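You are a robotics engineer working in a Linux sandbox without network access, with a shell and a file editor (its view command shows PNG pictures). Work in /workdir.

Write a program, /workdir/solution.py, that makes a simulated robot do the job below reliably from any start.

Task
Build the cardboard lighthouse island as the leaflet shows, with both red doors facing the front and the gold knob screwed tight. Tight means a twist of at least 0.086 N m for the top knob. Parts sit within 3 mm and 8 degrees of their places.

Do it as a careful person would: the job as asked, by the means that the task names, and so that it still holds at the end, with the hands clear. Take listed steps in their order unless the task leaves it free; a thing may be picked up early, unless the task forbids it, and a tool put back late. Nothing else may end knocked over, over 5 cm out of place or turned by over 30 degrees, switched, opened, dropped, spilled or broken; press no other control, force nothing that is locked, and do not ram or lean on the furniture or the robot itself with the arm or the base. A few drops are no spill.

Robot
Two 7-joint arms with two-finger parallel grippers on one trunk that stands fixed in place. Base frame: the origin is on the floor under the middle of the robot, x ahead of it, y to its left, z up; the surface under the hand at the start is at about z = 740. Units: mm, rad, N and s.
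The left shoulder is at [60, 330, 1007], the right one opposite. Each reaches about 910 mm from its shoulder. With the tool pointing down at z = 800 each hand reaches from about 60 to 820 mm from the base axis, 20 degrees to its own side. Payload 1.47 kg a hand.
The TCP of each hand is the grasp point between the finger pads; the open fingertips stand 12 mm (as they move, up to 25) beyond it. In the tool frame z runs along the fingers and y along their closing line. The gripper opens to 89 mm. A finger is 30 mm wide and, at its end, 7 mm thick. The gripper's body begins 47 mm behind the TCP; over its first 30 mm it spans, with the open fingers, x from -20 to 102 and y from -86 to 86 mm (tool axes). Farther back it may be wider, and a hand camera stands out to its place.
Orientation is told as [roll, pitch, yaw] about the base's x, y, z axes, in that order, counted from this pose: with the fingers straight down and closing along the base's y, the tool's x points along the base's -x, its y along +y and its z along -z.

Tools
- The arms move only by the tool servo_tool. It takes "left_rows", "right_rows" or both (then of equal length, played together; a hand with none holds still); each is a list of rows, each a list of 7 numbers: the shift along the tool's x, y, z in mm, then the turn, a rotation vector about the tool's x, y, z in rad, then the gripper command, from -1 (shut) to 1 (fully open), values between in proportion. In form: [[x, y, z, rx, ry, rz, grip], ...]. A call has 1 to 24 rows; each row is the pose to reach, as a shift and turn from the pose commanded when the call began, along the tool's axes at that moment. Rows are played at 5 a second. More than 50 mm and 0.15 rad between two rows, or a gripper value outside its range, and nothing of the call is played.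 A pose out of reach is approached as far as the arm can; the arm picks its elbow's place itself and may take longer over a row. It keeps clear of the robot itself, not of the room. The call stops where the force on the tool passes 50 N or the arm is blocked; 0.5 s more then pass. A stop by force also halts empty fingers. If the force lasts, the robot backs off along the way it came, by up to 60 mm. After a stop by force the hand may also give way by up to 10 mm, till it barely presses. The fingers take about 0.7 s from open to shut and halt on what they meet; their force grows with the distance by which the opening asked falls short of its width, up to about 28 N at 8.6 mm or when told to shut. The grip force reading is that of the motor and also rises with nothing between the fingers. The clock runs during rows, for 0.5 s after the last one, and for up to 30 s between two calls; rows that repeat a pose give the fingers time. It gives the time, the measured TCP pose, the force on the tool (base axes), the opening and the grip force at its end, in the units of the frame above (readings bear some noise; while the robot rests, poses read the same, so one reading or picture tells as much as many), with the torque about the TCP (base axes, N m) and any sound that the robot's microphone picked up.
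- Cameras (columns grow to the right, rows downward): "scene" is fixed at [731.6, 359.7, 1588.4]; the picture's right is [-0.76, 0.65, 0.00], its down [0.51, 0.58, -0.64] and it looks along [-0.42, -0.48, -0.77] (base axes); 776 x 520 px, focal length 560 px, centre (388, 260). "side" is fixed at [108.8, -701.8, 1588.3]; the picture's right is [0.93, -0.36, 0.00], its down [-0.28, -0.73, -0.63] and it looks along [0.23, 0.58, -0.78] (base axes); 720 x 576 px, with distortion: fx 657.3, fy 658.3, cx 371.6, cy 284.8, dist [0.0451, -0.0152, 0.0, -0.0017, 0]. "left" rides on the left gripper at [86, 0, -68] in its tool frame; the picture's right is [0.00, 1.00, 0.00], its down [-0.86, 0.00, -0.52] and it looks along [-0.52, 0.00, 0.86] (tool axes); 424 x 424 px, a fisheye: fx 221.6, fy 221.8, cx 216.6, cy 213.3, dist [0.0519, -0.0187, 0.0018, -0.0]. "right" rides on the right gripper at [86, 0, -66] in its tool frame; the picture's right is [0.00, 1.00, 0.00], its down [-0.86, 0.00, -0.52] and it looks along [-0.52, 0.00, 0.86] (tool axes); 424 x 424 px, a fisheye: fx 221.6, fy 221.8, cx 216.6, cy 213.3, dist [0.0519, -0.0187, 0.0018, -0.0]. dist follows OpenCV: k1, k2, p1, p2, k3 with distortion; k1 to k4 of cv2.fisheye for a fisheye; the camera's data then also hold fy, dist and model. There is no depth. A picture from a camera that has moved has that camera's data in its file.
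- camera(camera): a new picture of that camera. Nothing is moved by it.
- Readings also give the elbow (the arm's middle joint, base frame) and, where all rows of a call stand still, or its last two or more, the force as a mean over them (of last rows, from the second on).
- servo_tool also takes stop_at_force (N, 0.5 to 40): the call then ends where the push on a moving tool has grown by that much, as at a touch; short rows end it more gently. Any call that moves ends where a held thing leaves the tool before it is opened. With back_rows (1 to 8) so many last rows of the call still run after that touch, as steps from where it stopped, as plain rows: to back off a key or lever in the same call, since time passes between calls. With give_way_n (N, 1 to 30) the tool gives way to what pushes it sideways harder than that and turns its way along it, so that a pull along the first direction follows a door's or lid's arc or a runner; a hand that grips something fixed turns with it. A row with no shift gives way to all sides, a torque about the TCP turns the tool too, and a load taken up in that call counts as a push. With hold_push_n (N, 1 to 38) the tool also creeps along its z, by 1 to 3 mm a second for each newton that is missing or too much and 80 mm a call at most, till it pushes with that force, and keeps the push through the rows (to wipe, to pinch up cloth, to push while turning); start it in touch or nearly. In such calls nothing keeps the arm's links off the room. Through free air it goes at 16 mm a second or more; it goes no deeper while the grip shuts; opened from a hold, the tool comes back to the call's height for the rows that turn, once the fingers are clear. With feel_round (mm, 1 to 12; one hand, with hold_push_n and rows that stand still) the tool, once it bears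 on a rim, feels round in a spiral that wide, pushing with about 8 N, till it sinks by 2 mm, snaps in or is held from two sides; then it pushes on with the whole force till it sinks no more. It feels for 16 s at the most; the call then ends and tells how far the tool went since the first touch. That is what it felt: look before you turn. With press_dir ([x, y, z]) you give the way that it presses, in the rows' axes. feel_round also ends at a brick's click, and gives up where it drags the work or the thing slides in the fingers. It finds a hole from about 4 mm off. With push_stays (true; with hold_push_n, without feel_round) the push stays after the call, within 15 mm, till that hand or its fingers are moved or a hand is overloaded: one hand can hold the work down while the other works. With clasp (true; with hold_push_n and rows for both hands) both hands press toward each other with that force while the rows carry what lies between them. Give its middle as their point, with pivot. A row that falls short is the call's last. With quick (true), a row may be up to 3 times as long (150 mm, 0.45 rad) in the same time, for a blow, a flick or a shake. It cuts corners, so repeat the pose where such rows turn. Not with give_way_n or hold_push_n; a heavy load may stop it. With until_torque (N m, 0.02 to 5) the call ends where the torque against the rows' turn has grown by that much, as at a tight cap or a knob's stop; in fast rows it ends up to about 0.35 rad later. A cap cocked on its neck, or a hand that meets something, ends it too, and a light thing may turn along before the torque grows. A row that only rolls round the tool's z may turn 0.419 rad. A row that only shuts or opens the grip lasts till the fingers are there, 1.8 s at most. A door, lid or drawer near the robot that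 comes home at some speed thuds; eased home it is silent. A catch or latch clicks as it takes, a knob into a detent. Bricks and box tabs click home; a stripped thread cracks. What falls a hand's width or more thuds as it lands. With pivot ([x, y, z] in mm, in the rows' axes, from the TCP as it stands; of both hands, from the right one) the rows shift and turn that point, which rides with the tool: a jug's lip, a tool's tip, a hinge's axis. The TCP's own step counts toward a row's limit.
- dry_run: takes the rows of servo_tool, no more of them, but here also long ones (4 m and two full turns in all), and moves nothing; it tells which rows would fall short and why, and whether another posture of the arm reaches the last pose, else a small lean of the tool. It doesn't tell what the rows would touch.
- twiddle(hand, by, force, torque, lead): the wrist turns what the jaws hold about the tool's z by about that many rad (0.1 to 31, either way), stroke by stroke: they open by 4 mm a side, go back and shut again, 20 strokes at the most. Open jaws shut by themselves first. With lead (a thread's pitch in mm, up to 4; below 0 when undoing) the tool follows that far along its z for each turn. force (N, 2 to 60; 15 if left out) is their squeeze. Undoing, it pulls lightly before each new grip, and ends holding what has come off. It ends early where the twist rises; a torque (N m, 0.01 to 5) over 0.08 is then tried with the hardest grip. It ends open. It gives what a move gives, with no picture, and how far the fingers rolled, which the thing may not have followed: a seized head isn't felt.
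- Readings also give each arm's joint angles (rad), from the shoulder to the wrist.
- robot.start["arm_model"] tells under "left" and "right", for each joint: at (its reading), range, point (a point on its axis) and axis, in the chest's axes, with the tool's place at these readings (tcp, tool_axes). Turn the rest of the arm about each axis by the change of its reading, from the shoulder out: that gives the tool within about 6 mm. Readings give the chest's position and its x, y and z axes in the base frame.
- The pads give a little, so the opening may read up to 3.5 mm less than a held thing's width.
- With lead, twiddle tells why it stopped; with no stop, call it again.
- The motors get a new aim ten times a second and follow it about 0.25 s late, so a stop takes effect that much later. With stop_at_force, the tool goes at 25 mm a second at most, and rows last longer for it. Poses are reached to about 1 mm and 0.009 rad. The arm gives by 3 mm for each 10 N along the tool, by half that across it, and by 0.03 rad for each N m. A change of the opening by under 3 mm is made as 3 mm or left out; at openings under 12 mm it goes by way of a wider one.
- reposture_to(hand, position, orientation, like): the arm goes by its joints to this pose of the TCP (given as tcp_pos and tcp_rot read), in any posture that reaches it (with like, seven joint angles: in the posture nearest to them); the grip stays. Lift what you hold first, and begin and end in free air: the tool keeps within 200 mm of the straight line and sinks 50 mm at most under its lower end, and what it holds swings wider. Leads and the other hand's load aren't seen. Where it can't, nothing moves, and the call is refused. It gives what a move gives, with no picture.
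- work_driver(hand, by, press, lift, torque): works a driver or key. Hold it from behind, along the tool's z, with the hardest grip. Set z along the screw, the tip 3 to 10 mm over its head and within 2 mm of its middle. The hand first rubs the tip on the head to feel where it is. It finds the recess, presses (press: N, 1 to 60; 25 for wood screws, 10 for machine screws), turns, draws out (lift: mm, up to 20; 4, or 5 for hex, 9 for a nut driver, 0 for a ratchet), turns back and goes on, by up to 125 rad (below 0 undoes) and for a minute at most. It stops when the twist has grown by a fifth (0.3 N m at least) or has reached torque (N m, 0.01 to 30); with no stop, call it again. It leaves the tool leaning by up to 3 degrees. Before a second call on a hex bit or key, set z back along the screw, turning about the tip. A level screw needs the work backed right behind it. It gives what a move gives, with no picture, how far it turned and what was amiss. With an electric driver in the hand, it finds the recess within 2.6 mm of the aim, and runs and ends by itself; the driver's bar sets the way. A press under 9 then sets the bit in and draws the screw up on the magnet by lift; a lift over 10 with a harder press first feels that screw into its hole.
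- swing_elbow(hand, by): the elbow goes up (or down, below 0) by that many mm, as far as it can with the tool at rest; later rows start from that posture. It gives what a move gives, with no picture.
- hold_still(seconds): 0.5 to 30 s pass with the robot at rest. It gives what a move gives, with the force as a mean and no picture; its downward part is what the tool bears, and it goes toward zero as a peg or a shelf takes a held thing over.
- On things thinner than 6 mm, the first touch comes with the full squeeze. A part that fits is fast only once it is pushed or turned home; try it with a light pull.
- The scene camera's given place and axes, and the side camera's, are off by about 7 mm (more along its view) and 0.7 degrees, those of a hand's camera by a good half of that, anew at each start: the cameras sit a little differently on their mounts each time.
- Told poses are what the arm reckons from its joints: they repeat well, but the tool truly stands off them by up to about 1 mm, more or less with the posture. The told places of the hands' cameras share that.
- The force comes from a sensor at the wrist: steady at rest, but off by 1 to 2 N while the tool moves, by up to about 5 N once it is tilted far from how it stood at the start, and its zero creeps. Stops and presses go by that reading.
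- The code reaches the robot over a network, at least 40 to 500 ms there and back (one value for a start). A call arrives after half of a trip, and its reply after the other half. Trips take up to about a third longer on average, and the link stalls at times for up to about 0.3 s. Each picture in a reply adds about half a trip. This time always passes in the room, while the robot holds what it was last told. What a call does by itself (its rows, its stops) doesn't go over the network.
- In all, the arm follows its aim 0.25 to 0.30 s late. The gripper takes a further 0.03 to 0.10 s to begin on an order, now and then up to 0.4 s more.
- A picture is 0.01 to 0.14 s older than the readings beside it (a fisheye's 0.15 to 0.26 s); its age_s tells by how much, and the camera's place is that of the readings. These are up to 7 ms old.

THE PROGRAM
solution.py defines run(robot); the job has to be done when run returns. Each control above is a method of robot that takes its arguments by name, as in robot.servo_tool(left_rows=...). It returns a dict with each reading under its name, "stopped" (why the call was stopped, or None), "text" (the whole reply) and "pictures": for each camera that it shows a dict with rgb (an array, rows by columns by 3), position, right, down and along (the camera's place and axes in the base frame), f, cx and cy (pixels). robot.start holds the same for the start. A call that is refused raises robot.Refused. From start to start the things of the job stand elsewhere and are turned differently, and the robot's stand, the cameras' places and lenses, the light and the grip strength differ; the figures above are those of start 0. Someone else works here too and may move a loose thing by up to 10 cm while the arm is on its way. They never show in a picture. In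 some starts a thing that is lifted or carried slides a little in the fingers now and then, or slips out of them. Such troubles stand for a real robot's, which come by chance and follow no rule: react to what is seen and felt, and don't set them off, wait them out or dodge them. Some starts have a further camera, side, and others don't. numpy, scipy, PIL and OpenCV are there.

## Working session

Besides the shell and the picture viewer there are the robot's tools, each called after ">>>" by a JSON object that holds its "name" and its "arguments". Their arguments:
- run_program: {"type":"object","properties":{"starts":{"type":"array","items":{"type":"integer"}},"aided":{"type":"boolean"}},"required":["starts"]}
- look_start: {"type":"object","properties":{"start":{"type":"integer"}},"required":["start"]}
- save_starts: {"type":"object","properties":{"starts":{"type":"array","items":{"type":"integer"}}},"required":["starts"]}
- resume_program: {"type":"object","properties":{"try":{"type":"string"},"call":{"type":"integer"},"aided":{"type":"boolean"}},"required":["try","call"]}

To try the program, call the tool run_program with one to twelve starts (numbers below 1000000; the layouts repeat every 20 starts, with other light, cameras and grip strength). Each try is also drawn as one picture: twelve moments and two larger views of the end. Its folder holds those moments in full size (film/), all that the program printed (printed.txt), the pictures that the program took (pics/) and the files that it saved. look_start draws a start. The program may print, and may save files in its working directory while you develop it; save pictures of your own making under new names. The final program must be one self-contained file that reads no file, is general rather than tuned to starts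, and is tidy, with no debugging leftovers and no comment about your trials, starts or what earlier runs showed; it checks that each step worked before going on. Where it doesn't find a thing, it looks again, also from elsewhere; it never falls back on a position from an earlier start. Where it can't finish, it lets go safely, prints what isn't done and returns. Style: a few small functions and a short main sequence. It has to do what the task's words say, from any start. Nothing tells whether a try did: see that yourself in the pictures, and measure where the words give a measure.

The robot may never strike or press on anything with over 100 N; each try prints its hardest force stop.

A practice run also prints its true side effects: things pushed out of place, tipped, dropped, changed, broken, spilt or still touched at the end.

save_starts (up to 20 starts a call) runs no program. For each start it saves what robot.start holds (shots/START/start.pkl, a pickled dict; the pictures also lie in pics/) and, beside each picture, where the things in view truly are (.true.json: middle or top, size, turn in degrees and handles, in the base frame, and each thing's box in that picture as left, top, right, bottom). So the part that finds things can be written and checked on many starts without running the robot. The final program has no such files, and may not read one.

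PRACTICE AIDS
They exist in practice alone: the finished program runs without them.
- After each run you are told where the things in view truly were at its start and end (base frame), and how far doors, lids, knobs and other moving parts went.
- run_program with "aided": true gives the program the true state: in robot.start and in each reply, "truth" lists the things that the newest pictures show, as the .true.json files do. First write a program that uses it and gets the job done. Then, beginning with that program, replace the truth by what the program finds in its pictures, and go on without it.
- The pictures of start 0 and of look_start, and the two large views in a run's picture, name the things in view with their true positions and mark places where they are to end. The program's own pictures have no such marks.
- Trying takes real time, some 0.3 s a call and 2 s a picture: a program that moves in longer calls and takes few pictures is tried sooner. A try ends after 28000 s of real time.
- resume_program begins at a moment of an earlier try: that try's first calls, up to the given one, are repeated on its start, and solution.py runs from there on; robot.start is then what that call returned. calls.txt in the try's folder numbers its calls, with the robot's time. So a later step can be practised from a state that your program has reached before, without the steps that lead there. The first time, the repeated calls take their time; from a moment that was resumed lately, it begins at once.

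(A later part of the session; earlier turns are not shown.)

```bash
cd /workdir/dev; cat src/60_plan.py; tail -40 ../solution.py
```

```text
# ---------------------------------------------------------------- room for the hand, and grasps

MARGINS, TIGHTNESS = (2, 4, 8, 14), np.array([3, 1.2, 0.3, 0])
DEPTHS = -2, -0.7, 0.3, 1.3, 2.5, 4, 5.5, 7
NEIGHBOURHOOD = grid((-50, 51), (-50, 51), 0, 10).reshape(-1, 3)
MEETING_PLACE = np.array([330, 0, MAT_GUESS + 320])


class Room:
    """The heights of all that stands on the table, widened by each of the margins."""

    def __init__(self, board, bodies):
        cells = grid((-100, 1100), (-750, 750), 0, 2)
        heights = np.full(cells.shape[:2], board[2, 3] + TABLE, np.float32)
        for shape, pose in bodies:
            for solid in shape.solids:
                i, j = self.cells(apply(pose, solid.corners))
                window = np.s_[max(i.min() - 2, 0):i.max() + 3, max(j.min() - 2, 0):j.max() + 3]
                heights[window] = np.maximum(heights[window], solid.top(pose, cells[window], 1))
        discs = [cv2.getStructuringElement(cv2.MORPH_ELLIPSE, (margin + 1, margin + 1)) for margin in MARGINS]
        self.heights = np.dstack([cv2.dilate(heights, kernel) for kernel in discs])

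    @staticmethod
    def cells(points):
        return np.clip((points[:, :2] + (101, 751)) // 2, 0, (599, 749)).astype(int).T

    def over(self, points):
        """The heights at the points' x and y, for each margin."""
        return self.heights[tuple(self.cells(points))]

    def crowding(self, place):
        """By how much things stand higher than a place, on average, within a hand's width of it."""
        return (self.over(place + NEIGHBOURHOOD)[:, -1] - place[2]).clip(0).mean()

    def rise(self, hand, tool, points):
        """For each margin, how far the tool has to rise for these points of it to be clear."""
        spare = np.where(points[:, 2] < -45, 8, 2)
        points = np.vstack([apply(tool, points) - spare[:, None] * (0, 0, 1), hand.wrist_points(tool)])
        return (self.over(points) - points[:, 2:]).max(0)


@functools.lru_cache(None)
def grasps(name, by_stem):
    """(cost, the tool's pose in the part's frame, width) of each way to hold a part."""
    part, found = PARTS[name], []
    grips = [(0, 16, yaw, 6) for yaw in range(0, 360 // part.turns, 15)] if by_stem else part.grips
    for bottom, top, yaw, width in grips:
        tip, facing = fingertip(width), frame((0, 0, (bottom + top) / 2), (0, 0, yaw * DEG))
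        lines = apply(facing, [[(x, 0, z * (top - bottom)) for z in np.linspace(-0.5, 0.5, 40)] for x in (0, -3, 3)])
        for pitch, aside, deep in itertools.product([*range(-120, 121, 15), -8, 8], (0, -9, 9, -16, 16), DEPTHS):
            grasp = facing @ DOWN @ frame(turn=(0, pitch * DEG, 0)) @ frame((aside, 0, deep - tip))
            x, _, z = apply(inv(grasp), lines).T
            held = np.mean((abs(x) < 14) & (z < tip), 0) * (top - bottom)
            cost = 0.2 * max(12 - held[0], 0) - 0.01 * held[0] + 0.08 * (held[0] - held.min()) + 0.04 * abs(aside)
            awkward = 1.5 * (grasp[2, 0] < 0) + 3 * abs(grasp[2, 2] - 0.45) - 0.1 * min(deep, 3) if by_stem else 0
            hides_axis = grasp[:2, 0] @ part.middle[:2] > 1 and not by_stem
            if held[0] > 3.5:
                found.append((cost + awkward + 1.5 * hides_axis, grasp, width))
    return found


def fits_hand(part, grasp, width):
    """Whether the part and the slightly open hand are clear of each other."""
    of_hand, of_part = apply(grasp, hand_points(round(width + 3))), apply(inv(grasp), part.points)
    return (all(solid.depth(of_hand).max() < 0 for solid in part.solids)
            and all(solid.depth(of_part).max() < 0 for solid in fingers(round(width + 3))))


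def lean_cost(tools):
    lean = np.arccos(np.clip(-tools[..., 2, 2], -1, 1))
    return np.where(lean < 63 * DEG, 0.7 * (lean / (30 * DEG)) ** 2, np.inf)


def best_pose(hand, room, tools, width, may_rise, headroom):
    """(cost, tool) of the best among the tool's poses. It may stop short by may_rise and needs headroom above."""
    best, points = (np.inf, None), hand_points(round(width), round(width + GAP))
    for cost, tool in zip(lean_cost(tools), tools):
        if cost < best[0] and abs(hand.wound(tool) - np.pi) < 152 * DEG and hand.overreach(up(headroom) @ tool) < 0:
            rise = room.rise(hand, tool, points).clip(0)
            cost += np.where(rise <= may_rise, TIGHTNESS + 0.025 * rise, np.inf).min()
            cost += 0.03 * abs(hand.wound(tool) - np.pi)
            cost += sum(norm((tool - bad)[:2, 3]) < 30 and norm(turn_of(inv(bad) @ tool)) < 0.4 for bad in hand.shunned)
            if cost < best[0]:
                best = cost, tool
    return best


def alike(name, pose, flipped_too=False):
    """The poses in which a part looks the same as in this one."""
    part = PARTS[name]
    count = 1 if part.door else part.turns
    sides = [pose, pose @ part.flip] if flipped_too and part.plain and not part.door else [pose]
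    return np.array([side @ spin(2 * np.pi * i / count) for side in sides for i in range(count)])


def seat_limits(step):
    """How far above its place a part may be left to slide down its peg, and the headroom needed."""
    return max(step.caught - 12, 0), step.stroke + 35


class Plan:
    """A hand's best grasp to take a part from a source pose and to set it at a step's seat; one may be left out.

    suits is a further test of the grasp and its width."""

    def __init__(self, hand, room, step, source=None, seat=None, suits=None):
        by_stem = seat is None and bool(suits and PARTS[step.name].stem)
        ends = [] if source is None else [(alike(step.name, source, flipped_too=True), 2.6 * by_stem, 60)]
        ends += [] if seat is None else [(alike(step.name, seat), *seat_limits(step))]
        options = [(cost, cost + sum(lean_cost(end[0] @ grasp).min() for end in ends), grasp, width)
                   for cost, grasp, width in grasps(step.name, by_stem)]
        self.hand, self.cost, self.grasp, self.width, self.take, unsuited = hand, 12, None, 0, None, []
        for cost, bound, grasp, width in sorted(options, key=lambda option: option[1]):
            if bound >= self.cost:
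                break
            if any(np.allclose(inv(grasp)[:2], inv(other)[:2]) for other in unsuited):
                continue
            tools = []
            for poses, may_rise, headroom in ends:
                if cost < self.cost:
                    more, tool = best_pose(hand, room, poses @ grasp, width, may_rise, headroom)
                    cost, tools = cost + more, tools + [tool]
            if cost < self.cost and fits_hand(PARTS[step.name], grasp, width):
                if not suits or suits(grasp, width):
                    self.cost, self.grasp, self.width, self.take = cost, grasp, width, tools[0]
                else:
                    unsuited.append(grasp)

    def __bool__(self):
        return self.take is not None


def hands_apart(between, giver_width, taker_width):
    """Whether the taker's way in to a pose in the giver's frame and the giver's way out are clear of each other."""
    solids = fingers(round(giver_width + GAP)) + [PALM] + BEHIND_PALM
    points = hand_points(round(taker_width + GAP))
    margins = np.where(points[:, 2] < -45, 12, 2.5)
    poses = [up(out) @ between @ up(-back) for out, back in ((0, 0), (0, 25), (20, 0))]
    return all((solid.depth(apply(T, points)) < -margins).all() for T in poses for solid in solids)


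def plan_meeting(giver, taker, name, held, held_width, grasp, width):
    """The giver's pose that offers a part which it holds by one grasp, and the taker's pose for another; or None."""
    options, load = [], Thing(name, inv(held))
    for between in alike(name, load.pose) @ grasp:
        for lean, yaw in itertools.product((30, 45, 60, 72), range(0, 360, 30)):
            offer = frame(turn=(-giver.side * lean * DEG, 0, 0)) @ tool_at((0, 0, 0), yaw * DEG)
            offer[:3, 3] = MEETING_PLACE - apply(offer, load.middle)
            take = offer @ between
            if take[1, 2] * taker.side < -0.3 and take[2, 2] < -0.4:
                twists = np.array([giver.wound(offer), taker.wound(take)]) - np.pi
                cost = (lean * DEG) ** 2 + norm(split_lean(take)[1]) ** 2 + 0.3 * twists @ twists
                options += [(cost, offer, between)] if max(abs(twists)) < 120 * DEG else []
    for _, offer, between in sorted(options, key=lambda option: option[0])[:60]:
        if hands_apart(between, held_width, width):
            return offer, offer @ between
    return None
    if step.name == 'gold knob':
        tighten(table, step)
    table.tick_off()


def advance(table):
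    """Gets one step further in the leaflet, trying again as long as that makes sense."""
    done, last = len(table.done), None
    for hand in table.hands:
        hand.goal, hand.shunned = None, []
    for attempt in range(16):
        try:
            if last:
                recover(table, last, attempt)
            while len(table.done) <= done:
                do_step(table, table.steps[0], attempt)
            return
        except Trouble as trouble:
            print(f'Trouble with the {table.steps[0].name}: {trouble}.')
            last = trouble
    raise last


def give_up(table, trouble):
    print(f'Stopping: {trouble}. Not done:', ', '.join(step.name for step in table.steps) or 'clearing the hands')
    if table.site is not None:
        with contextlib.suppress(Trouble):
            clear_hands(table, keep_load=False)


def run(robot):
    table = Table(robot)
    try:
        table.begin()
        while table.steps:
            advance(table)
        clear_hands(table, keep_load=False)
        print('The lighthouse island is built.')
    except Exception as trouble:
        give_up(table, trouble)
```

>>> {"name": "run_program", "arguments": {"starts": [200,201,202,203,204,205,206,207,208,209,210,211]}}

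```text
start 200: the program ran to its end; ended at 1352 s after 485 calls; force stops 0; side effects: none; picture: runs/039_start200/film.png
truly, at the start (base frame, mm): tower foot middle [355.0, 90.0, 759.0], turned -20.0 degrees; large white drum middle [440.0, 185.0, 757.0], turned -90.0 degrees; large red drum middle [270.0, -295.0, 757.0], turned -90.0 degrees; middle white drum middle [419.0, -294.0, 757.0], turned 101.0 degrees; middle red drum middle [251.0, 89.0, 757.0], turned -180.0 degrees; small white drum middle [352.0, 223.0, 757.0], turned -13.0 degrees; small red drum middle [379.0, -376.0, 757.0], turned 125.0 degrees; gallery disc middle [270.0, 185.0, 755.0], turned -90.0 degrees; lantern drum middle [267.0, -434.0, 759.0], turned -111.0 degrees; tower roof middle [440.0, 85.0, 757.0], turned -90.0 degrees; cottage middle [341.0, -289.0, 761.0], turned -92.0 degrees; cottage roof middle [443.0, -432.0, 757.0], turned -75.0 degrees; chimney pot middle [497.0, 188.0, 757.0], turned -171.0 degrees; chimney pot middle [237.0, -217.0, 757.0], turned -67.0 degrees; fir tree middle [525.0, -300.0, 783.0], turned -90.0 degrees; fir tree middle [609.0, -406.0, 777.0], turned 12.0 degrees
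truly, at the end (base frame, mm): tower foot middle [450.0, -41.0, 791.0], turned -90.0 degrees; large white drum middle [450.0, -41.0, 809.0], turned -116.0 degrees; large red drum middle [450.0, -41.0, 825.0], turned -112.0 degrees; middle white drum middle [450.0, -42.0, 841.0], turned 180.0 degrees; middle red drum middle [450.0, -41.0, 857.0], turned 143.0 degrees; small white drum middle [450.0, -41.0, 873.0], turned -46.0 degrees; small red drum middle [450.0, -41.0, 889.0], turned -138.0 degrees; gallery disc middle [450.0, -41.0, 903.0], turned -103.0 degrees; lantern drum middle [450.0, -42.0, 919.0], turned -50.0 degrees; tower roof middle [450.0, -41.0, 937.0], turned -106.0 degrees; cottage middle [471.0, -140.0, 793.0], turned -91.0 degrees; cottage roof middle [471.0, -139.0, 813.0], turned -91.0 degrees; chimney pot middle [470.0, -155.0, 829.0], turned 110.0 degrees; chimney pot middle [471.0, -124.0, 829.0], turned -105.0 degrees; fir tree middle [393.0, -85.0, 797.0], turned -150.0 degrees; fir tree middle [412.0, -139.0, 797.0], turned 39.0 degrees
The lighthouse island is built.

start 201: the program ran to its end; ended at 1177 s after 503 calls; force stops 0; side effects: none; picture: runs/039_start201/film.png
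truly, at the start (base frame, mm): tower foot middle [555.0, 90.0, 759.0], turned -20.0 degrees; large white drum middle [633.0, 227.0, 757.0], turned 21.0 degrees; large red drum middle [479.0, -328.0, 757.0], turned -78.0 degrees; middle white drum middle [663.0, -317.0, 757.0], turned 89.0 degrees; middle red drum middle [455.0, 95.0, 757.0], turned 35.0 degrees; small white drum middle [560.0, 221.0, 757.0], turned -16.0 degrees; small red drum middle [473.0, -474.0, 754.0], turned 3.0 degrees; gallery disc middle [449.0, 185.0, 755.0], turned 134.0 degrees; lantern drum middle [445.0, -419.0, 759.0], turned 167.0 degrees; tower roof middle [640.0, 85.0, 757.0], turned -90.0 degrees; cottage middle [546.0, -320.0, 761.0], turned 6.0 degrees; cottage roof middle [611.0, -445.0, 757.0], turned 94.0 degrees; chimney pot middle [758.0, 154.0, 757.0], turned -58.0 degrees; chimney pot middle [450.0, -213.0, 757.0], turned -2.0 degrees; fir tree middle [794.0, -354.0, 777.0], turned 5.0 degrees; fir tree middle [799.0, -430.0, 777.0], turned -163.0 degrees
truly, at the end (base frame, mm): tower foot middle [647.0, -39.0, 791.0], turned -90.0 degrees; large white drum middle [648.0, -39.0, 809.0], turned -4.0 degrees; large red drum middle [648.0, -39.0, 825.0], turned -1.0 degrees; middle white drum middle [647.0, -39.0, 841.0], turned -166.0 degrees; middle red drum middle [648.0, -39.0, 857.0], turned 44.0 degrees; small white drum middle [648.0, -39.0, 873.0], turned -20.0 degrees; small red drum middle [648.0, -39.0, 889.0], turned 123.0 degrees; gallery disc middle [648.0, -39.0, 903.0], turned 134.0 degrees; lantern drum middle [648.0, -39.0, 919.0], turned -143.0 degrees; tower roof middle [648.0, -39.0, 937.0], turned -104.0 degrees; cottage middle [670.0, -137.0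, 793.0], turned -90.0 degrees; cottage roof middle [669.0, -137.0, 813.0], turned 90.0 degrees; chimney pot middle [670.0, -152.0, 829.0], turned -75.0 degrees; chimney pot middle [669.0, -122.0, 829.0], turned -166.0 degrees; fir tree middle [591.0, -83.0, 797.0], turned 34.0 degrees; fir tree middle [611.0, -137.0, 797.0], turned -118.0 degrees
Trouble with the cottage: the cottage is no longer where it was.
The lighthouse island is built.

start 202: the program ran to its end; ended at 1192 s after 501 calls; force stops 0; side effects: none; picture: runs/039_start202/film.png
truly, at the start (base frame, mm): tower foot middle [455.0, 190.0, 759.0], turned -20.0 degrees; large white drum middle [519.0, 332.0, 757.0], turned -45.0 degrees; large red drum middle [332.0, -38.0, 757.0], turned 107.0 degrees; middle white drum middle [552.0, -218.0, 757.0], turned -161.0 degrees; middle red drum middle [352.0, 165.0, 757.0], turned 19.0 degrees; small white drum middle [436.0, 311.0, 757.0], turned -58.0 degrees; small red drum middle [424.0, -300.0, 757.0], turned -15.0 degrees; gallery disc middle [370.0, 285.0, 755.0], turned -90.0 degrees; lantern drum middle [314.0, -258.0, 759.0], turned -131.0 degrees; tower roof middle [540.0, 185.0, 757.0], turned -90.0 degrees; cottage middle [454.0, -226.0, 761.0], turned -154.0 degrees; cottage roof middle [524.0, -330.0, 757.0], turned 46.0 degrees; chimney pot middle [645.0, 276.0, 757.0], turned 147.0 degrees; chimney pot middle [403.0, -77.0, 757.0], turned 75.0 degrees; fir tree middle [625.0, -200.0, 783.0], turned -90.0 degrees; fir tree middle [370.0, -284.0, 777.0], turned -23.0 degrees
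truly, at the end (base frame, mm): tower foot middle [547.0, 59.0, 791.0], turned -89.0 degrees; large white drum middle [547.0, 58.0, 809.0], turned -72.0 degrees; large red drum middle [548.0, 59.0, 825.0], turned 125.0 degrees; middle white drum middle [547.0, 59.0, 841.0], turned -92.0 degrees; middle red drum middle [547.0, 59.0, 857.0], turned 20.0 degrees; small white drum middle [547.0, 59.0, 873.0], turned -75.0 degrees; small red drum middle [547.0, 59.0, 889.0], turned 49.0 degrees; gallery disc middle [547.0, 59.0, 903.0], turned -105.0 degrees; lantern drum middle [547.0, 59.0, 919.0], turned -62.0 degrees; tower roof middle [547.0, 59.0, 937.0], turned -106.0 degrees; cottage middle [570.0, -39.0, 793.0], turned -90.0 degrees; cottage roof middle [569.0, -39.0, 813.0], turned -90.0 degrees; chimney pot middle [569.0, -54.0, 829.0], turned 63.0 degrees; chimney pot middle [569.0, -24.0, 829.0], turned 139.0 degrees; fir tree middle [492.0, 15.0, 797.0], turned 175.0 degrees; fir tree middle [512.0, -39.0, 797.0], turned -22.0 degrees
Trouble with the middle red drum: the middle red drum is no longer where it was.
The lighthouse island is built.

start 203: the program ran to its end; ended at 1198 s after 495 calls; force stops 0; side effects: none; picture: runs/039_start203/film.png
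truly, at the start (base frame, mm): tower foot middle [405.0, 140.0, 759.0], turned -20.0 degrees; large white drum middle [468.0, 255.0, 757.0], turned -95.0 degrees; large red drum middle [283.0, -238.0, 757.0], turned -137.0 degrees; middle white drum middle [476.0, -268.0, 757.0], turned 163.0 degrees; middle red drum middle [320.0, 162.0, 757.0], turned -15.0 degrees; small white drum middle [305.0, 91.0, 757.0], turned 78.0 degrees; small red drum middle [370.0, -414.0, 757.0], turned -139.0 degrees; gallery disc middle [552.0, 278.0, 755.0], turned -76.0 degrees; lantern drum middle [400.0, -333.0, 759.0], turned -86.0 degrees; tower roof middle [490.0, 135.0, 757.0], turned -90.0 degrees; cottage middle [399.0, -224.0, 761.0], turned 114.0 degrees; cottage roof middle [661.0, -400.0, 757.0], turned -22.0 degrees; chimney pot middle [588.0, 220.0, 757.0], turned 116.0 degrees; chimney pot middle [348.0, -179.0, 757.0], turned 165.0 degrees; fir tree middle [481.0, -201.0, 765.0], turned -29.0 degrees; fir tree middle [465.0, -418.0, 768.0], turned 17.0 degrees
truly, at the end (base frame, mm): tower foot middle [494.0, 10.0, 791.0], turned -89.0 degrees; large white drum middle [494.0, 10.0, 809.0], turned -111.0 degrees; large red drum middle [494.0, 10.0, 825.0], turned -97.0 degrees; middle white drum middle [495.0, 10.0, 841.0], turned 179.0 degrees; middle red drum middle [494.0, 11.0, 857.0], turned -43.0 degrees; small white drum middle [494.0, 10.0, 873.0], turned 87.0 degrees; small red drum middle [494.0, 11.0, 889.0], turned -46.0 degrees; gallery disc middle [494.0, 11.0, 903.0], turned -91.0 degrees; lantern drum middle [494.0, 10.0, 919.0], turned -51.0 degrees; tower roof middle [494.0, 10.0, 937.0], turned -93.0 degrees; cottage middle [519.0,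 -87.0, 793.0], turned -89.0 degrees; cottage roof middle [519.0, -87.0, 813.0], turned -89.0 degrees; chimney pot middle [519.0, -103.0, 829.0], turned 74.0 degrees; chimney pot middle [518.0, -72.0, 829.0], turned -123.0 degrees; fir tree middle [439.0, -35.0, 797.0], turned 135.0 degrees; fir tree middle [460.0, -88.0, 797.0], turned 43.0 degrees
The lighthouse island is built.

start 204: the program ran to its end; ended at 2303 s after 943 calls; force stops 0; side effects: none; picture: runs/039_start204/film.png
truly, at the start (base frame, mm): tower foot middle [467.0, 208.0, 759.0], turned 162.0 degrees; large white drum middle [512.0, 314.0, 757.0], turned 74.0 degrees; large red drum middle [353.0, -166.0, 757.0], turned -58.0 degrees; middle white drum middle [373.0, -68.0, 757.0], turned -85.0 degrees; middle red drum middle [378.0, 154.0, 757.0], turned 119.0 degrees; small white drum middle [662.0, 265.0, 757.0], turned -7.0 degrees; small red drum middle [325.0, -375.0, 753.0], turned 34.0 degrees; gallery disc middle [388.0, 311.0, 755.0], turned -17.0 degrees; lantern drum middle [436.0, -298.0, 759.0], turned 84.0 degrees; tower roof middle [540.0, 185.0, 757.0], turned -90.0 degrees; cottage middle [455.0, -227.0, 761.0], turned 2.0 degrees; cottage roof middle [565.0, -261.0, 757.0], turned 178.0 degrees; chimney pot middle [593.0, 324.0, 757.0], turned -6.0 degrees; chimney pot middle [640.0, -78.0, 757.0], turned 121.0 degrees; fir tree middle [699.0, -246.0, 777.0], turned -168.0 degrees; fir tree middle [717.0, -341.0, 777.0], turned -7.0 degrees
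truly, at the end (base frame, mm): tower foot middle [547.0, 61.0, 791.0], turned -89.0 degrees; large white drum middle [547.0, 61.0, 809.0], turned 47.0 degrees; large red drum middle [547.0, 61.0, 825.0], turned -22.0 degrees; middle white drum middle [547.0, 61.0, 841.0], turned -19.0 degrees; middle red drum middle [547.0, 62.0, 857.0], turned 114.0 degrees; small white drum middle [547.0, 61.0, 873.0], turned -23.0 degrees; small red drum middle [548.0, 62.0, 889.0], turned 151.0 degrees; gallery disc middle [547.0, 62.0, 903.0], turned -104.0 degrees; lantern drum middle [547.0, 62.0, 919.0], turned 121.0 degrees; tower roof middle [547.0, 62.0, 937.0], turned -105.0 degrees; cottage middle [571.0, -36.0, 793.0], turned -89.0 degrees; cottage roof middle [140.0, 129.0, 54.0], turned 140.0 degrees; chimney pot middle [593.0, 324.0, 757.0], turned -6.0 degrees; chimney pot middle [640.0, -78.0, 757.0], turned 121.0 degrees; fir tree middle [699.0, -246.0, 777.0], turned -168.0 degrees; fir tree middle [717.0, -341.0, 777.0], turned -7.0 degrees
Trouble with the cottage: the cottage is no longer where it was.
Trouble with the cottage roof: the cottage roof slipped out.
Trouble with the cottage roof: the cottage roof had to be drawn into the open.
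Trouble with the cottage roof: the cottage roof had to be drawn into the open.
Trouble with the cottage roof: the cottage roof had to be drawn into the open.
Trouble with the cottage roof: the cottage roof had to be drawn into the open.
Trouble with the cottage roof: the cottage roof had to be drawn into the open.
Trouble with the cottage roof: the cottage roof had to be drawn into the open.
Trouble with the cottage roof: the cottage roof had to be drawn into the open.
Trouble with the cottage roof: the cottage roof had to be drawn into the open.
Trouble with the cottage roof: the cottage roof had to be drawn into the open.
Trouble with the cottage roof: the cottage roof had to be drawn into the open.
Trouble with the cottage roof: the cottage roof had to be drawn into the open.
Trouble with the cottage roof: the cottage roof slipped out.
Trouble with the cottage roof: the cottage roof is nowhere to be seen.
Trouble with the cottage roof: the cottage roof is nowhere to be seen.
Trouble with the cottage roof: the cottage roof is nowhere to be seen.
Stopping: the cottage roof is nowhere to be seen. Not done: cottage roof, fir tree, fir tree, chimney pot, chimney pot

start 205: the program ran to its end; ended at 1283 s after 534 calls; force stops 0; side effects: none; picture: runs/039_start205/film.png
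truly, at the start (base frame, mm): tower foot middle [327.0, 69.0, 759.0], turned -162.0 degrees; large white drum middle [452.0, 211.0, 757.0], turned 93.0 degrees; large red drum middle [245.0, -280.0, 757.0], turned 101.0 degrees; middle white drum middle [439.0, -318.0, 757.0], turned 94.0 degrees; middle red drum middle [250.0, 72.0, 757.0], turned 21.0 degrees; small white drum middle [377.0, 199.0, 757.0], turned -22.0 degrees; small red drum middle [441.0, -460.0, 757.0], turned -180.0 degrees; gallery disc middle [248.0, 177.0, 755.0], turned 64.0 degrees; lantern drum middle [215.0, -404.0, 759.0], turned -64.0 degrees; tower roof middle [440.0, 85.0, 757.0], turned -90.0 degrees; cottage middle [327.0, -301.0, 761.0], turned 69.0 degrees; cottage roof middle [440.0, -395.0, 757.0], turned -75.0 degrees; chimney pot middle [465.0, 130.0, 757.0], turned 64.0 degrees; chimney pot middle [277.0, -221.0, 757.0], turned 93.0 degrees; fir tree middle [220.0, -211.0, 777.0], turned 28.0 degrees; fir tree middle [337.0, -522.0, 756.0], turned -81.0 degrees
truly, at the end (base frame, mm): tower foot middle [447.0, -42.0, 791.0], turned -87.0 degrees; large white drum middle [447.0, -42.0, 809.0], turned 69.0 degrees; large red drum middle [447.0, -42.0, 825.0], turned 165.0 degrees; middle white drum middle [447.0, -42.0, 841.0], turned -178.0 degrees; middle red drum middle [447.0, -42.0, 857.0], turned 42.0 degrees; small white drum middle [447.0, -41.0, 873.0], turned -41.0 degrees; small red drum middle [447.0, -41.0, 889.0], turned -121.0 degrees; gallery disc middle [447.0, -42.0, 903.0], turned 61.0 degrees; lantern drum middle [448.0, -42.0, 919.0], turned 0.0 degrees; tower roof middle [447.0, -41.0, 937.0], turned -151.0 degrees; cottage middle [468.0,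 -140.0, 793.0], turned -91.0 degrees; cottage roof middle [468.0, -140.0, 813.0], turned -91.0 degrees; chimney pot middle [468.0, -155.0, 829.0], turned -13.0 degrees; chimney pot middle [468.0, -124.0, 829.0], turned 98.0 degrees; fir tree middle [391.0, -85.0, 797.0], turned 153.0 degrees; fir tree middle [410.0, -139.0, 797.0], turned -177.0 degrees
Trouble with the middle white drum: the middle white drum is no longer where it was.
The lighthouse island is built.

start 206: the program ran to its end; ended at 1129 s after 487 calls; force stops 0; side effects: none; picture: runs/039_start206/film.png
truly, at the start (base frame, mm): tower foot middle [555.0, 140.0, 759.0], turned -20.0 degrees; large white drum middle [650.0, 214.0, 757.0], turned 152.0 degrees; large red drum middle [460.0, -212.0, 757.0], turned -78.0 degrees; middle white drum middle [642.0, -279.0, 757.0], turned 68.0 degrees; middle red drum middle [459.0, 167.0, 757.0], turned 48.0 degrees; small white drum middle [574.0, 232.0, 757.0], turned -152.0 degrees; small red drum middle [445.0, -391.0, 757.0], turned 117.0 degrees; gallery disc middle [480.0, 268.0, 755.0], turned 127.0 degrees; lantern drum middle [541.0, -406.0, 759.0], turned -154.0 degrees; tower roof middle [640.0, 135.0, 757.0], turned -90.0 degrees; cottage middle [573.0, -272.0, 761.0], turned 56.0 degrees; cottage roof middle [625.0, -413.0, 757.0], turned -41.0 degrees; chimney pot middle [741.0, 285.0, 757.0], turned 156.0 degrees; chimney pot middle [443.0, -149.0, 757.0], turned 19.0 degrees; fir tree middle [497.0, -288.0, 777.0], turned 56.0 degrees; fir tree middle [812.0, -376.0, 777.0], turned -115.0 degrees
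truly, at the end (base frame, mm): tower foot middle [646.0, 12.0, 791.0], turned -89.0 degrees; large white drum middle [646.0, 11.0, 809.0], turned 134.0 degrees; large red drum middle [646.0, 12.0, 825.0], turned -45.0 degrees; middle white drum middle [646.0, 12.0, 841.0], turned 127.0 degrees; middle red drum middle [646.0, 12.0, 857.0], turned 77.0 degrees; small white drum middle [646.0, 12.0, 873.0], turned -163.0 degrees; small red drum middle [646.0, 12.0, 889.0], turned 129.0 degrees; gallery disc middle [646.0, 12.0, 903.0], turned 104.0 degrees; lantern drum middle [646.0, 12.0, 919.0], turned -103.0 degrees; tower roof middle [646.0, 12.0, 937.0], turned -104.0 degrees; cottage middle [669.0, -86.0, 793.0], turned -89.0 degrees; cottage roof middle [669.0, -86.0, 813.0], turned -90.0 degrees; chimney pot middle [669.0, -100.0, 829.0], turned 116.0 degrees; chimney pot middle [668.0, -71.0, 829.0], turned 63.0 degrees; fir tree middle [590.0, -33.0, 797.0], turned -68.0 degrees; fir tree middle [611.0, -87.0, 797.0], turned -75.0 degrees
Trouble with the tower foot: the tower foot is no longer where it was.
The lighthouse island is built.

start 207: the program ran to its end; ended at 1323 s after 509 calls; force stops 0; side effects: none; picture: runs/039_start207/film.png
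truly, at the start (base frame, mm): tower foot middle [465.0, 118.0, 759.0], turned -171.0 degrees; large white drum middle [523.0, 210.0, 757.0], turned -64.0 degrees; large red drum middle [345.0, -254.0, 757.0], turned -7.0 degrees; middle white drum middle [548.0, -234.0, 757.0], turned 83.0 degrees; middle red drum middle [385.0, 79.0, 757.0], turned 16.0 degrees; small white drum middle [544.0, 129.0, 757.0], turned 126.0 degrees; small red drum middle [418.0, -361.0, 757.0], turned 176.0 degrees; gallery disc middle [370.0, 235.0, 755.0], turned -90.0 degrees; lantern drum middle [494.0, -377.0, 759.0], turned -28.0 degrees; tower roof middle [621.0, 275.0, 757.0], turned 111.0 degrees; cottage middle [438.0, -219.0, 761.0], turned 20.0 degrees; cottage roof middle [696.0, -350.0, 757.0], turned -47.0 degrees; chimney pot middle [382.0, 287.0, 757.0], turned -92.0 degrees; chimney pot middle [640.0, -207.0, 757.0], turned 32.0 degrees; fir tree middle [539.0, -297.0, 777.0], turned 112.0 degrees; fir tree middle [625.0, -305.0, 783.0], turned -90.0 degrees
truly, at the end (base frame, mm): tower foot middle [545.0, 11.0, 791.0], turned -89.0 degrees; large white drum middle [545.0, 11.0, 809.0], turned -71.0 degrees; large red drum middle [545.0, 11.0, 825.0], turned -107.0 degrees; middle white drum middle [545.0, 11.0, 841.0], turned -99.0 degrees; middle red drum middle [545.0, 11.0, 857.0], turned -28.0 degrees; small white drum middle [545.0, 11.0, 873.0], turned 128.0 degrees; small red drum middle [545.0, 11.0, 889.0], turned 93.0 degrees; gallery disc middle [545.0, 11.0, 903.0], turned -53.0 degrees; lantern drum middle [545.0, 11.0, 919.0], turned 15.0 degrees; tower roof middle [545.0, 11.0, 937.0], turned 72.0 degrees; cottage middle [569.0, -87.0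, 793.0], turned -89.0 degrees; cottage roof middle [569.0, -87.0, 813.0], turned -89.0 degrees; chimney pot middle [569.0, -102.0, 829.0], turned 180.0 degrees; chimney pot middle [569.0, -72.0, 829.0], turned -174.0 degrees; fir tree middle [489.0, -35.0, 797.0], turned 23.0 degrees; fir tree middle [510.0, -88.0, 797.0], turned -81.0 degrees
The lighthouse island is built.

start 208: the program ran to its end; ended at 1236 s after 524 calls; force stops 0; side effects: none; picture: runs/039_start208/film.png
truly, at the start (base frame, mm): tower foot middle [475.0, 230.0, 759.0], turned 21.0 degrees; large white drum middle [512.0, 338.0, 757.0], turned -96.0 degrees; large red drum middle [278.0, -54.0, 757.0], turned -139.0 degrees; middle white drum middle [313.0, -225.0, 757.0], turned -86.0 degrees; middle red drum middle [320.0, 185.0, 757.0], turned -90.0 degrees; small white drum middle [600.0, 334.0, 757.0], turned 16.0 degrees; small red drum middle [394.0, -374.0, 754.0], turned 164.0 degrees; gallery disc middle [309.0, 278.0, 755.0], turned 158.0 degrees; lantern drum middle [330.0, -364.0, 759.0], turned -64.0 degrees; tower roof middle [412.0, 319.0, 757.0], turned -48.0 degrees; cottage middle [415.0, -193.0, 761.0], turned -116.0 degrees; cottage roof middle [511.0, -277.0, 757.0], turned -66.0 degrees; chimney pot middle [466.0, 162.0, 757.0], turned -52.0 degrees; chimney pot middle [287.0, -127.0, 757.0], turned -134.0 degrees; fir tree middle [577.0, -164.0, 777.0], turned 9.0 degrees; fir tree middle [433.0, -272.0, 777.0], turned -2.0 degrees
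truly, at the end (base frame, mm): tower foot middle [497.0, 58.0, 791.0], turned -90.0 degrees; large white drum middle [497.0, 58.0, 809.0], turned -112.0 degrees; large red drum middle [497.0, 58.0, 825.0], turned -134.0 degrees; middle white drum middle [497.0, 57.0, 841.0], turned -30.0 degrees; middle red drum middle [497.0, 58.0, 857.0], turned -121.0 degrees; small white drum middle [497.0, 58.0, 873.0], turned -10.0 degrees; small red drum middle [497.0, 58.0, 889.0], turned -93.0 degrees; gallery disc middle [497.0, 58.0, 903.0], turned 141.0 degrees; lantern drum middle [497.0, 58.0, 919.0], turned -10.0 degrees; tower roof middle [497.0, 58.0, 937.0], turned -72.0 degrees; cottage middle [519.0, -40.0, 793.0], turned -90.0 degrees; cottage roof middle [519.0, -40.0, 813.0], turned 90.0 degrees; chimney pot middle [520.0, -25.0, 829.0], turned -172.0 degrees; chimney pot middle [520.0, -55.0, 829.0], turned -111.0 degrees; fir tree middle [441.0, 14.0, 797.0], turned 83.0 degrees; fir tree middle [461.0, -40.0, 797.0], turned -20.0 degrees
Trouble with the fir tree: the holder comes along.
The lighthouse island is built.

start 209: the program ran to its end; ended at 1291 s after 560 calls; force stops 0; side effects: none; picture: runs/039_start209/film.png
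truly, at the start (base frame, mm): tower foot middle [397.0, 97.0, 759.0], turned -98.0 degrees; large white drum middle [499.0, 103.0, 757.0], turned -176.0 degrees; large red drum middle [295.0, -330.0, 757.0], turned -179.0 degrees; middle white drum middle [490.0, -345.0, 757.0], turned -90.0 degrees; middle red drum middle [320.0, 35.0, 757.0], turned -90.0 degrees; small white drum middle [562.0, 181.0, 757.0], turned 121.0 degrees; small red drum middle [377.0, -478.0, 757.0], turned 106.0 degrees; gallery disc middle [442.0, 179.0, 755.0], turned -111.0 degrees; lantern drum middle [280.0, -513.0, 759.0], turned -85.0 degrees; tower roof middle [362.0, 178.0, 757.0], turned 89.0 degrees; cottage middle [391.0, -325.0, 761.0], turned 140.0 degrees; cottage roof middle [430.0, -409.0, 757.0], turned 169.0 degrees; chimney pot middle [330.0, -14.0, 757.0], turned 74.0 degrees; chimney pot middle [346.0, -261.0, 757.0], turned -14.0 degrees; fir tree middle [575.0, -350.0, 783.0], turned -90.0 degrees; fir tree middle [307.0, -454.0, 777.0], turned -174.0 degrees
truly, at the end (base frame, mm): tower foot middle [499.0, -92.0, 791.0], turned -91.0 degrees; large white drum middle [498.0, -93.0, 809.0], turned 164.0 degrees; large red drum middle [498.0, -93.0, 825.0], turned -106.0 degrees; middle white drum middle [499.0, -93.0, 841.0], turned 46.0 degrees; middle red drum middle [499.0, -93.0, 857.0], turned -137.0 degrees; small white drum middle [499.0, -93.0, 873.0], turned 88.0 degrees; small red drum middle [499.0, -92.0, 889.0], turned 149.0 degrees; gallery disc middle [499.0, -92.0, 903.0], turned -132.0 degrees; lantern drum middle [499.0, -93.0, 919.0], turned 8.0 degrees; tower roof middle [499.0, -93.0, 937.0], turned 137.0 degrees; cottage middle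 [519.0, -192.0, 793.0], turned -91.0 degrees; cottage roof middle [519.0, -191.0, 813.0], turned 89.0 degrees; chimney pot middle [518.0, -207.0, 829.0], turned -59.0 degrees; chimney pot middle [519.0, -176.0, 829.0], turned -82.0 degrees; fir tree middle [442.0, -137.0, 797.0], turned -141.0 degrees; fir tree middle [460.0, -190.0, 797.0], turned -128.0 degrees
Trouble with the middle white drum: the fingers met something beside the middle white drum.
Trouble with the middle white drum: the middle white drum is no longer where it was.
Trouble with the tower roof: the tower roof slipped out.
The lighthouse island is built.

start 210: the program ran to its end; ended at 1405 s after 547 calls; force stops 0; side effects: none; picture: runs/039_start210/film.png
truly, at the start (base frame, mm): tower foot middle [344.0, 215.0, 759.0], turned 40.0 degrees; large white drum middle [366.0, 88.0, 757.0], turned 79.0 degrees; large red drum middle [232.0, -287.0, 757.0], turned -110.0 degrees; middle white drum middle [439.0, -295.0, 757.0], turned -90.0 degrees; middle red drum middle [271.0, 117.0, 757.0], turned 0.0 degrees; small white drum middle [252.0, 36.0, 757.0], turned 151.0 degrees; small red drum middle [255.0, -381.0, 757.0], turned -63.0 degrees; gallery disc middle [249.0, 210.0, 755.0], turned -116.0 degrees; lantern drum middle [288.0, -443.0, 759.0], turned 166.0 degrees; tower roof middle [440.0, 85.0, 757.0], turned -90.0 degrees; cottage middle [367.0, -299.0, 761.0], turned -23.0 degrees; cottage roof middle [424.0, -459.0, 757.0], turned 101.0 degrees; chimney pot middle [539.0, 148.0, 757.0], turned 104.0 degrees; chimney pot middle [264.0, -225.0, 757.0], turned -24.0 degrees; fir tree middle [477.0, -290.0, 767.0], turned -59.0 degrees; fir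 tree middle [587.0, -381.0, 777.0], turned -93.0 degrees
truly, at the end (base frame, mm): tower foot middle [446.0, -41.0, 791.0], turned -89.0 degrees; large white drum middle [447.0, -41.0, 809.0], turned 75.0 degrees; large red drum middle [446.0, -41.0, 825.0], turned -100.0 degrees; middle white drum middle [446.0, -41.0, 841.0], turned -14.0 degrees; middle red drum middle [447.0, -41.0, 857.0], turned -43.0 degrees; small white drum middle [447.0, -41.0, 873.0], turned 147.0 degrees; small red drum middle [447.0, -41.0, 889.0], turned -3.0 degrees; gallery disc middle [447.0, -41.0, 903.0], turned -128.0 degrees; lantern drum middle [447.0, -41.0, 919.0], turned -134.0 degrees; tower roof middle [447.0, -41.0, 937.0], turned -90.0 degrees; cottage middle [470.0, -139.0, 793.0], turned -90.0 degrees; cottage roof middle [470.0, -139.0, 813.0], turned 91.0 degrees; chimney pot middle [470.0, -153.0, 829.0], turned 63.0 degrees; chimney pot middle [470.0, -123.0, 829.0], turned -142.0 degrees; fir tree middle [390.0, -88.0, 797.0], turned -13.0 degrees; fir tree middle [412.0, -140.0, 797.0], turned 171.0 degrees
Trouble with the fir tree: the fir tree is no longer where it was.
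The lighthouse island is built.

start 211: the program ran to its end; ended at 1501 s after 603 calls; force stops 0; side effects: none; picture: runs/039_start211/film.png
truly, at the start (base frame, mm): tower foot middle [418.0, 287.0, 759.0], turned -99.0 degrees; large white drum middle [490.0, 335.0, 757.0], turned -90.0 degrees; large red drum middle [279.0, -180.0, 757.0], turned -57.0 degrees; middle white drum middle [490.0, -145.0, 757.0], turned -90.0 degrees; middle red drum middle [315.0, 225.0, 757.0], turned 90.0 degrees; small white drum middle [422.0, 367.0, 757.0], turned -13.0 degrees; small red drum middle [380.0, -221.0, 757.0], turned -138.0 degrees; gallery disc middle [328.0, 347.0, 755.0], turned 135.0 degrees; lantern drum middle [409.0, -328.0, 755.0], turned 32.0 degrees; tower roof middle [551.0, 226.0, 757.0], turned 77.0 degrees; cottage middle [405.0, -150.0, 761.0], turned -110.0 degrees; cottage roof middle [290.0, -323.0, 755.0], turned -105.0 degrees; chimney pot middle [593.0, 141.0, 757.0], turned -81.0 degrees; chimney pot middle [350.0, -52.0, 757.0], turned -86.0 degrees; fir tree middle [584.0, -34.0, 765.0], turned 14.0 degrees; fir tree middle [529.0, -371.0, 756.0], turned -5.0 degrees
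truly, at the end (base frame, mm): tower foot middle [498.0, 108.0, 791.0], turned -90.0 degrees; large white drum middle [498.0, 108.0, 809.0], turned -102.0 degrees; large red drum middle [498.0, 108.0, 825.0], turned -5.0 degrees; middle white drum middle [498.0, 108.0, 841.0], turned -29.0 degrees; middle red drum middle [498.0, 108.0, 857.0], turned 17.0 degrees; small white drum middle [498.0, 108.0, 873.0], turned -42.0 degrees; small red drum middle [499.0, 108.0, 889.0], turned -142.0 degrees; gallery disc middle [499.0, 108.0, 903.0], turned 96.0 degrees; lantern drum middle [498.0, 108.0, 919.0], turned 179.0 degrees; tower roof middle [499.0, 108.0, 937.0], turned 87.0 degrees; cottage middle [520.0, 10.0, 793.0], turned -90.0 degrees; cottage roof middle [520.0, 9.0, 813.0], turned 90.0 degrees; chimney pot middle [520.0, -6.0, 829.0], turned 102.0 degrees; chimney pot middle [520.0, 25.0, 829.0], turned -19.0 degrees; fir tree middle [442.0, 64.0, 797.0], turned 33.0 degrees; fir tree middle [462.0, 10.0, 797.0], turned -118.0 degrees
Trouble with the cottage roof: the cottage roof doesn't go on.
The lighthouse island is built.
```

```bash
cd /workdir; cp solution.py dev/solution_039.py; ls runs/039_start200 runs/039_start200/film; ls runs/039_start200/pics | tail -5; tail -5 runs/039_start200/calls.txt; grep -c twiddle runs/039_start2*/calls.txt
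```

```text
runs/039_start200:
calls.txt
film
film.png
pics
printed.txt
solution.py

runs/039_start200/film:
00_0s.png
01_39s.png
02_82s.png
03_125s.png
04_222s.png
05_330s.png
06_414s.png
07_574s.png
08_823s.png
09_1024s.png
10_1203s.png
11_1352s.png
523_left.png
529_left.json
529_left.png
538_left.json
538_left.png
481 1343.7 s servo_tool
482 1345.5 s servo_tool
483 1346.0 s camera
484 1349.2 s servo_tool
485 1352.1 s reposture_to
runs/039_start200/calls.txt:4
runs/039_start201/calls.txt:4
runs/039_start202/calls.txt:4
runs/039_start203/calls.txt:4
runs/039_start204/calls.txt:4
runs/039_start205/calls.txt:4
runs/039_start206/calls.txt:4
runs/039_start207/calls.txt:4
runs/039_start208/calls.txt:4
runs/039_start209/calls.txt:4
runs/039_start210/calls.txt:4
runs/039_start211/calls.txt:4
```

View /workdir/runs/039_start204/film.png

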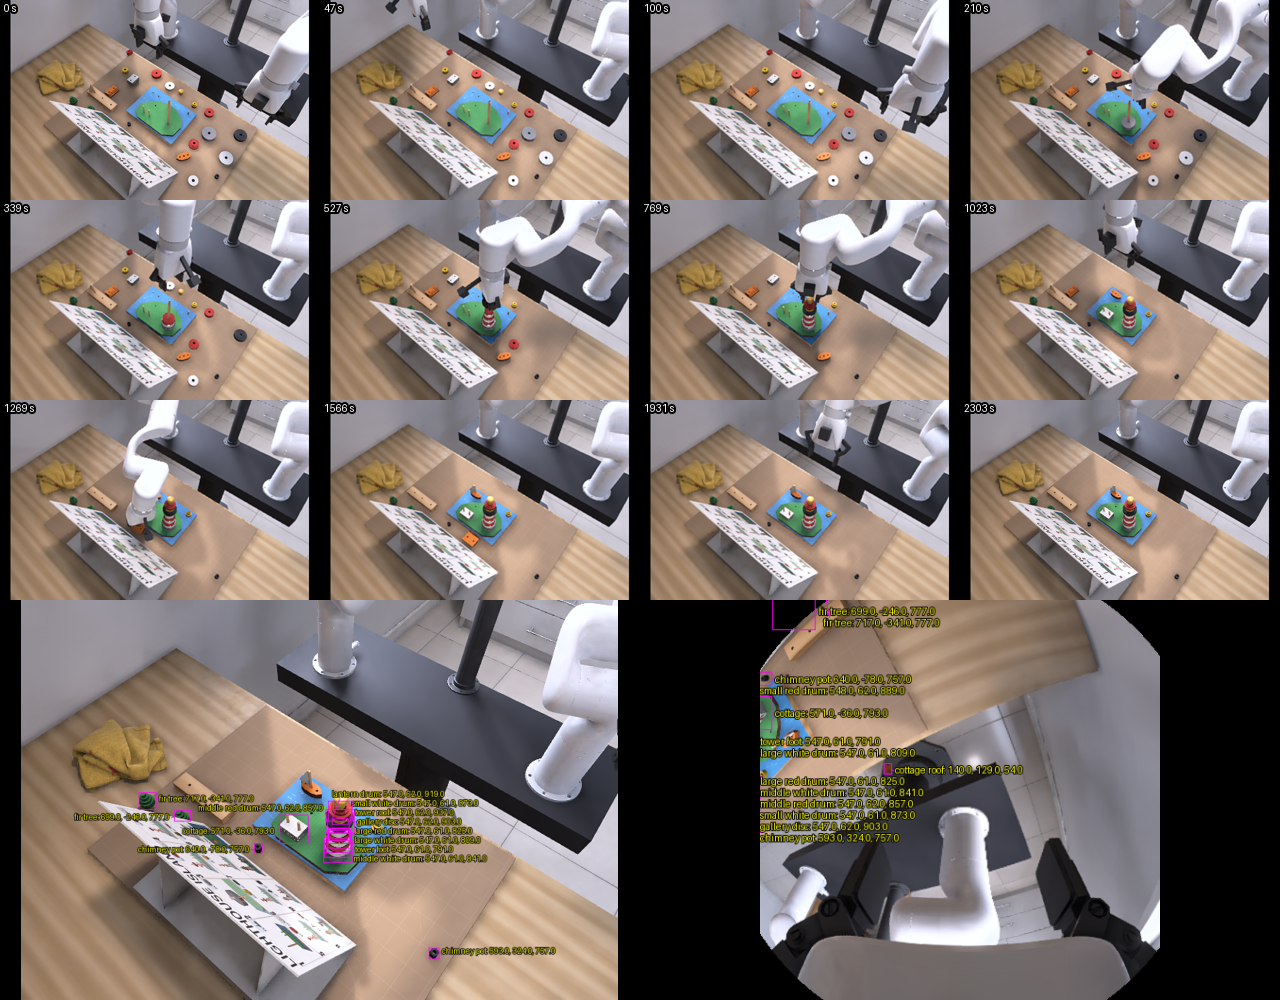

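```bash
cd /workdir; cat > dev/ends.py <<'E'
import sys,glob,cv2,numpy as np
def crop(im,size):
    r,g,b=[im[...,i].astype(float)+8 for i in (2,1,0)]
    m=((b>1.45*r)&(b>1.08*g)&(b>90)).astype(np.uint8); m=cv2.morphologyEx(m,cv2.MORPH_OPEN,np.ones((3,3)))
    m2=cv2.dilate(m,np.ones((25,25))); n,l,s,c=cv2.connectedComponentsWithStats(m2)
    k=1+np.argmax([m[l==i].sum() for i in range(1,n)]); x,y=c[k].astype(int); y-=15
    im=cv2.copyMakeBorder(im,size,size,size,size,0); return im[y+size//2:y+size*3//2,x+size//2:x+size*3//2]
ims=[]
for d in sys.argv[2:]:
    f=sorted(glob.glob(d+'/film/*.png'))[-1]; im=cv2.resize(crop(cv2.imread(f),170),None,fx=2.6,fy=2.6,interpolation=cv2.INTER_CUBIC)
    cv2.putText(im,d[-3:],(5,25),0,.8,(0,255,255),2); ims.append(im)
while len(ims)%3: ims.append(ims[0]*0)
cv2.imwrite(sys.argv[1],np.vstack([np.hstack(ims[i:i+3]) for i in range(0,len(ims),3)]))
E
python3 dev/ends.py /tmp/ends_a.png runs/039_start20[0-35-6]; python3 dev/ends.py /tmp/ends_b.png runs/039_start20[7-9] runs/039_start21*; ls runs/039_start200/pics | wc -l; ls runs/039_start204/pics | grep png | tr '\n' ' '
```

```text
184
000_left.png 000_right.png 000_scene.png 000_side.png 011_right.png 016_right.png 018_right.png 023_right.png 028_right.png 033_right.png 038_right.png 041_right.png 049_left.png 054_left.png 056_left.png 061_left.png 066_left.png 071_left.png 076_left.png 079_left.png 085_left.png 094_left.png 1001_right.png 1005_right.png 1007_right.png 102_left.png 107_left.png 120_left.png 125_left.png 132_left.png 142_left.png 149_right.png 156_right.png 168_right.png 173_right.png 180_right.png 188_right.png 195_left.png 202_left.png 209_left.png 214_left.png 220_left.png 227_left.png 233_right.png 235_right.png 242_right.png 248_right.png 255_left.png 261_left.png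 270_left.png 276_right.png 283_right.png 293_right.png 298_right.png 305_left.png 311_left.png 322_left.png 328_right.png 334_right.png 343_right.png 349_left.png 354_left.png 359_left.png 364_left.png 368_left.png 373_left.png 380_left.png 384_left.png 390_left.png 394_left.png 400_left.png 407_left.png 413_right.png 419_right.png 421_right.png 423_right.png 428_right.png 432_right.png 440_right.png 447_right.png 452_right.png 456_right.png 458_right.png 467_right.png 471_right.png 476_right.png 478_right.png 483_right.png 494_right.png 496_right.png 498_right.png 501_right.png 504_right.png 506_right.png 516_right.png 518_right.png 520_right.png 522_right.png 525_right.png 528_right.png 539_right.png 541_right.png 543_right.png 545_right.png 548_right.png 550_right.png 562_right.png 564_right.png 566_right.png 568_right.png 570_right.png 572_right.png 583_right.png 585_right.png 587_right.png 589_right.png 591_right.png 593_right.png 604_right.png 606_right.png 609_right.png 612_right.png 616_right.png 626_left.png 628_left.png 630_left.png 637_right.png 643_left.png 653_left.png 655_left.png 657_left.png 663_right.png 670_left.png 681_left.png 683_left.png 685_left.png 691_right.png 697_left.png 708_left.png 710_left.png 712_left.png 718_right.png 724_left.png 735_left.png 737_left.png 739_left.png 745_right.png 751_left.png 762_left.png 764_left.png 766_left.png 773_right.png 779_left.png 786_left.png 788_right.png 801_right.png 803_right.png 805_right.png 809_right.png 816_left.png 820_left.png 822_left.png 826_left.png 830_left.png 834_left.png 838_left.png 840_left.png 846_right.png 850_right.png 852_right.png 856_right.png 860_right.png 864_right.png 868_right.png 870_right.png 877_right.png 883_left.png 887_left.png 889_left.png 893_left.png 897_left.png 901_left.png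 905_left.png 908_left.png 914_right.png 918_right.png 920_right.png 924_right.png 928_right.png 933_right.png 937_right.png 940_right.png 946_right.png 952_left.png 956_left.png 958_left.png 962_left.png 966_left.png 970_left.png 974_left.png 976_left.png 982_right.png 986_right.png 988_right.png 993_right.png 997_right.png 
```

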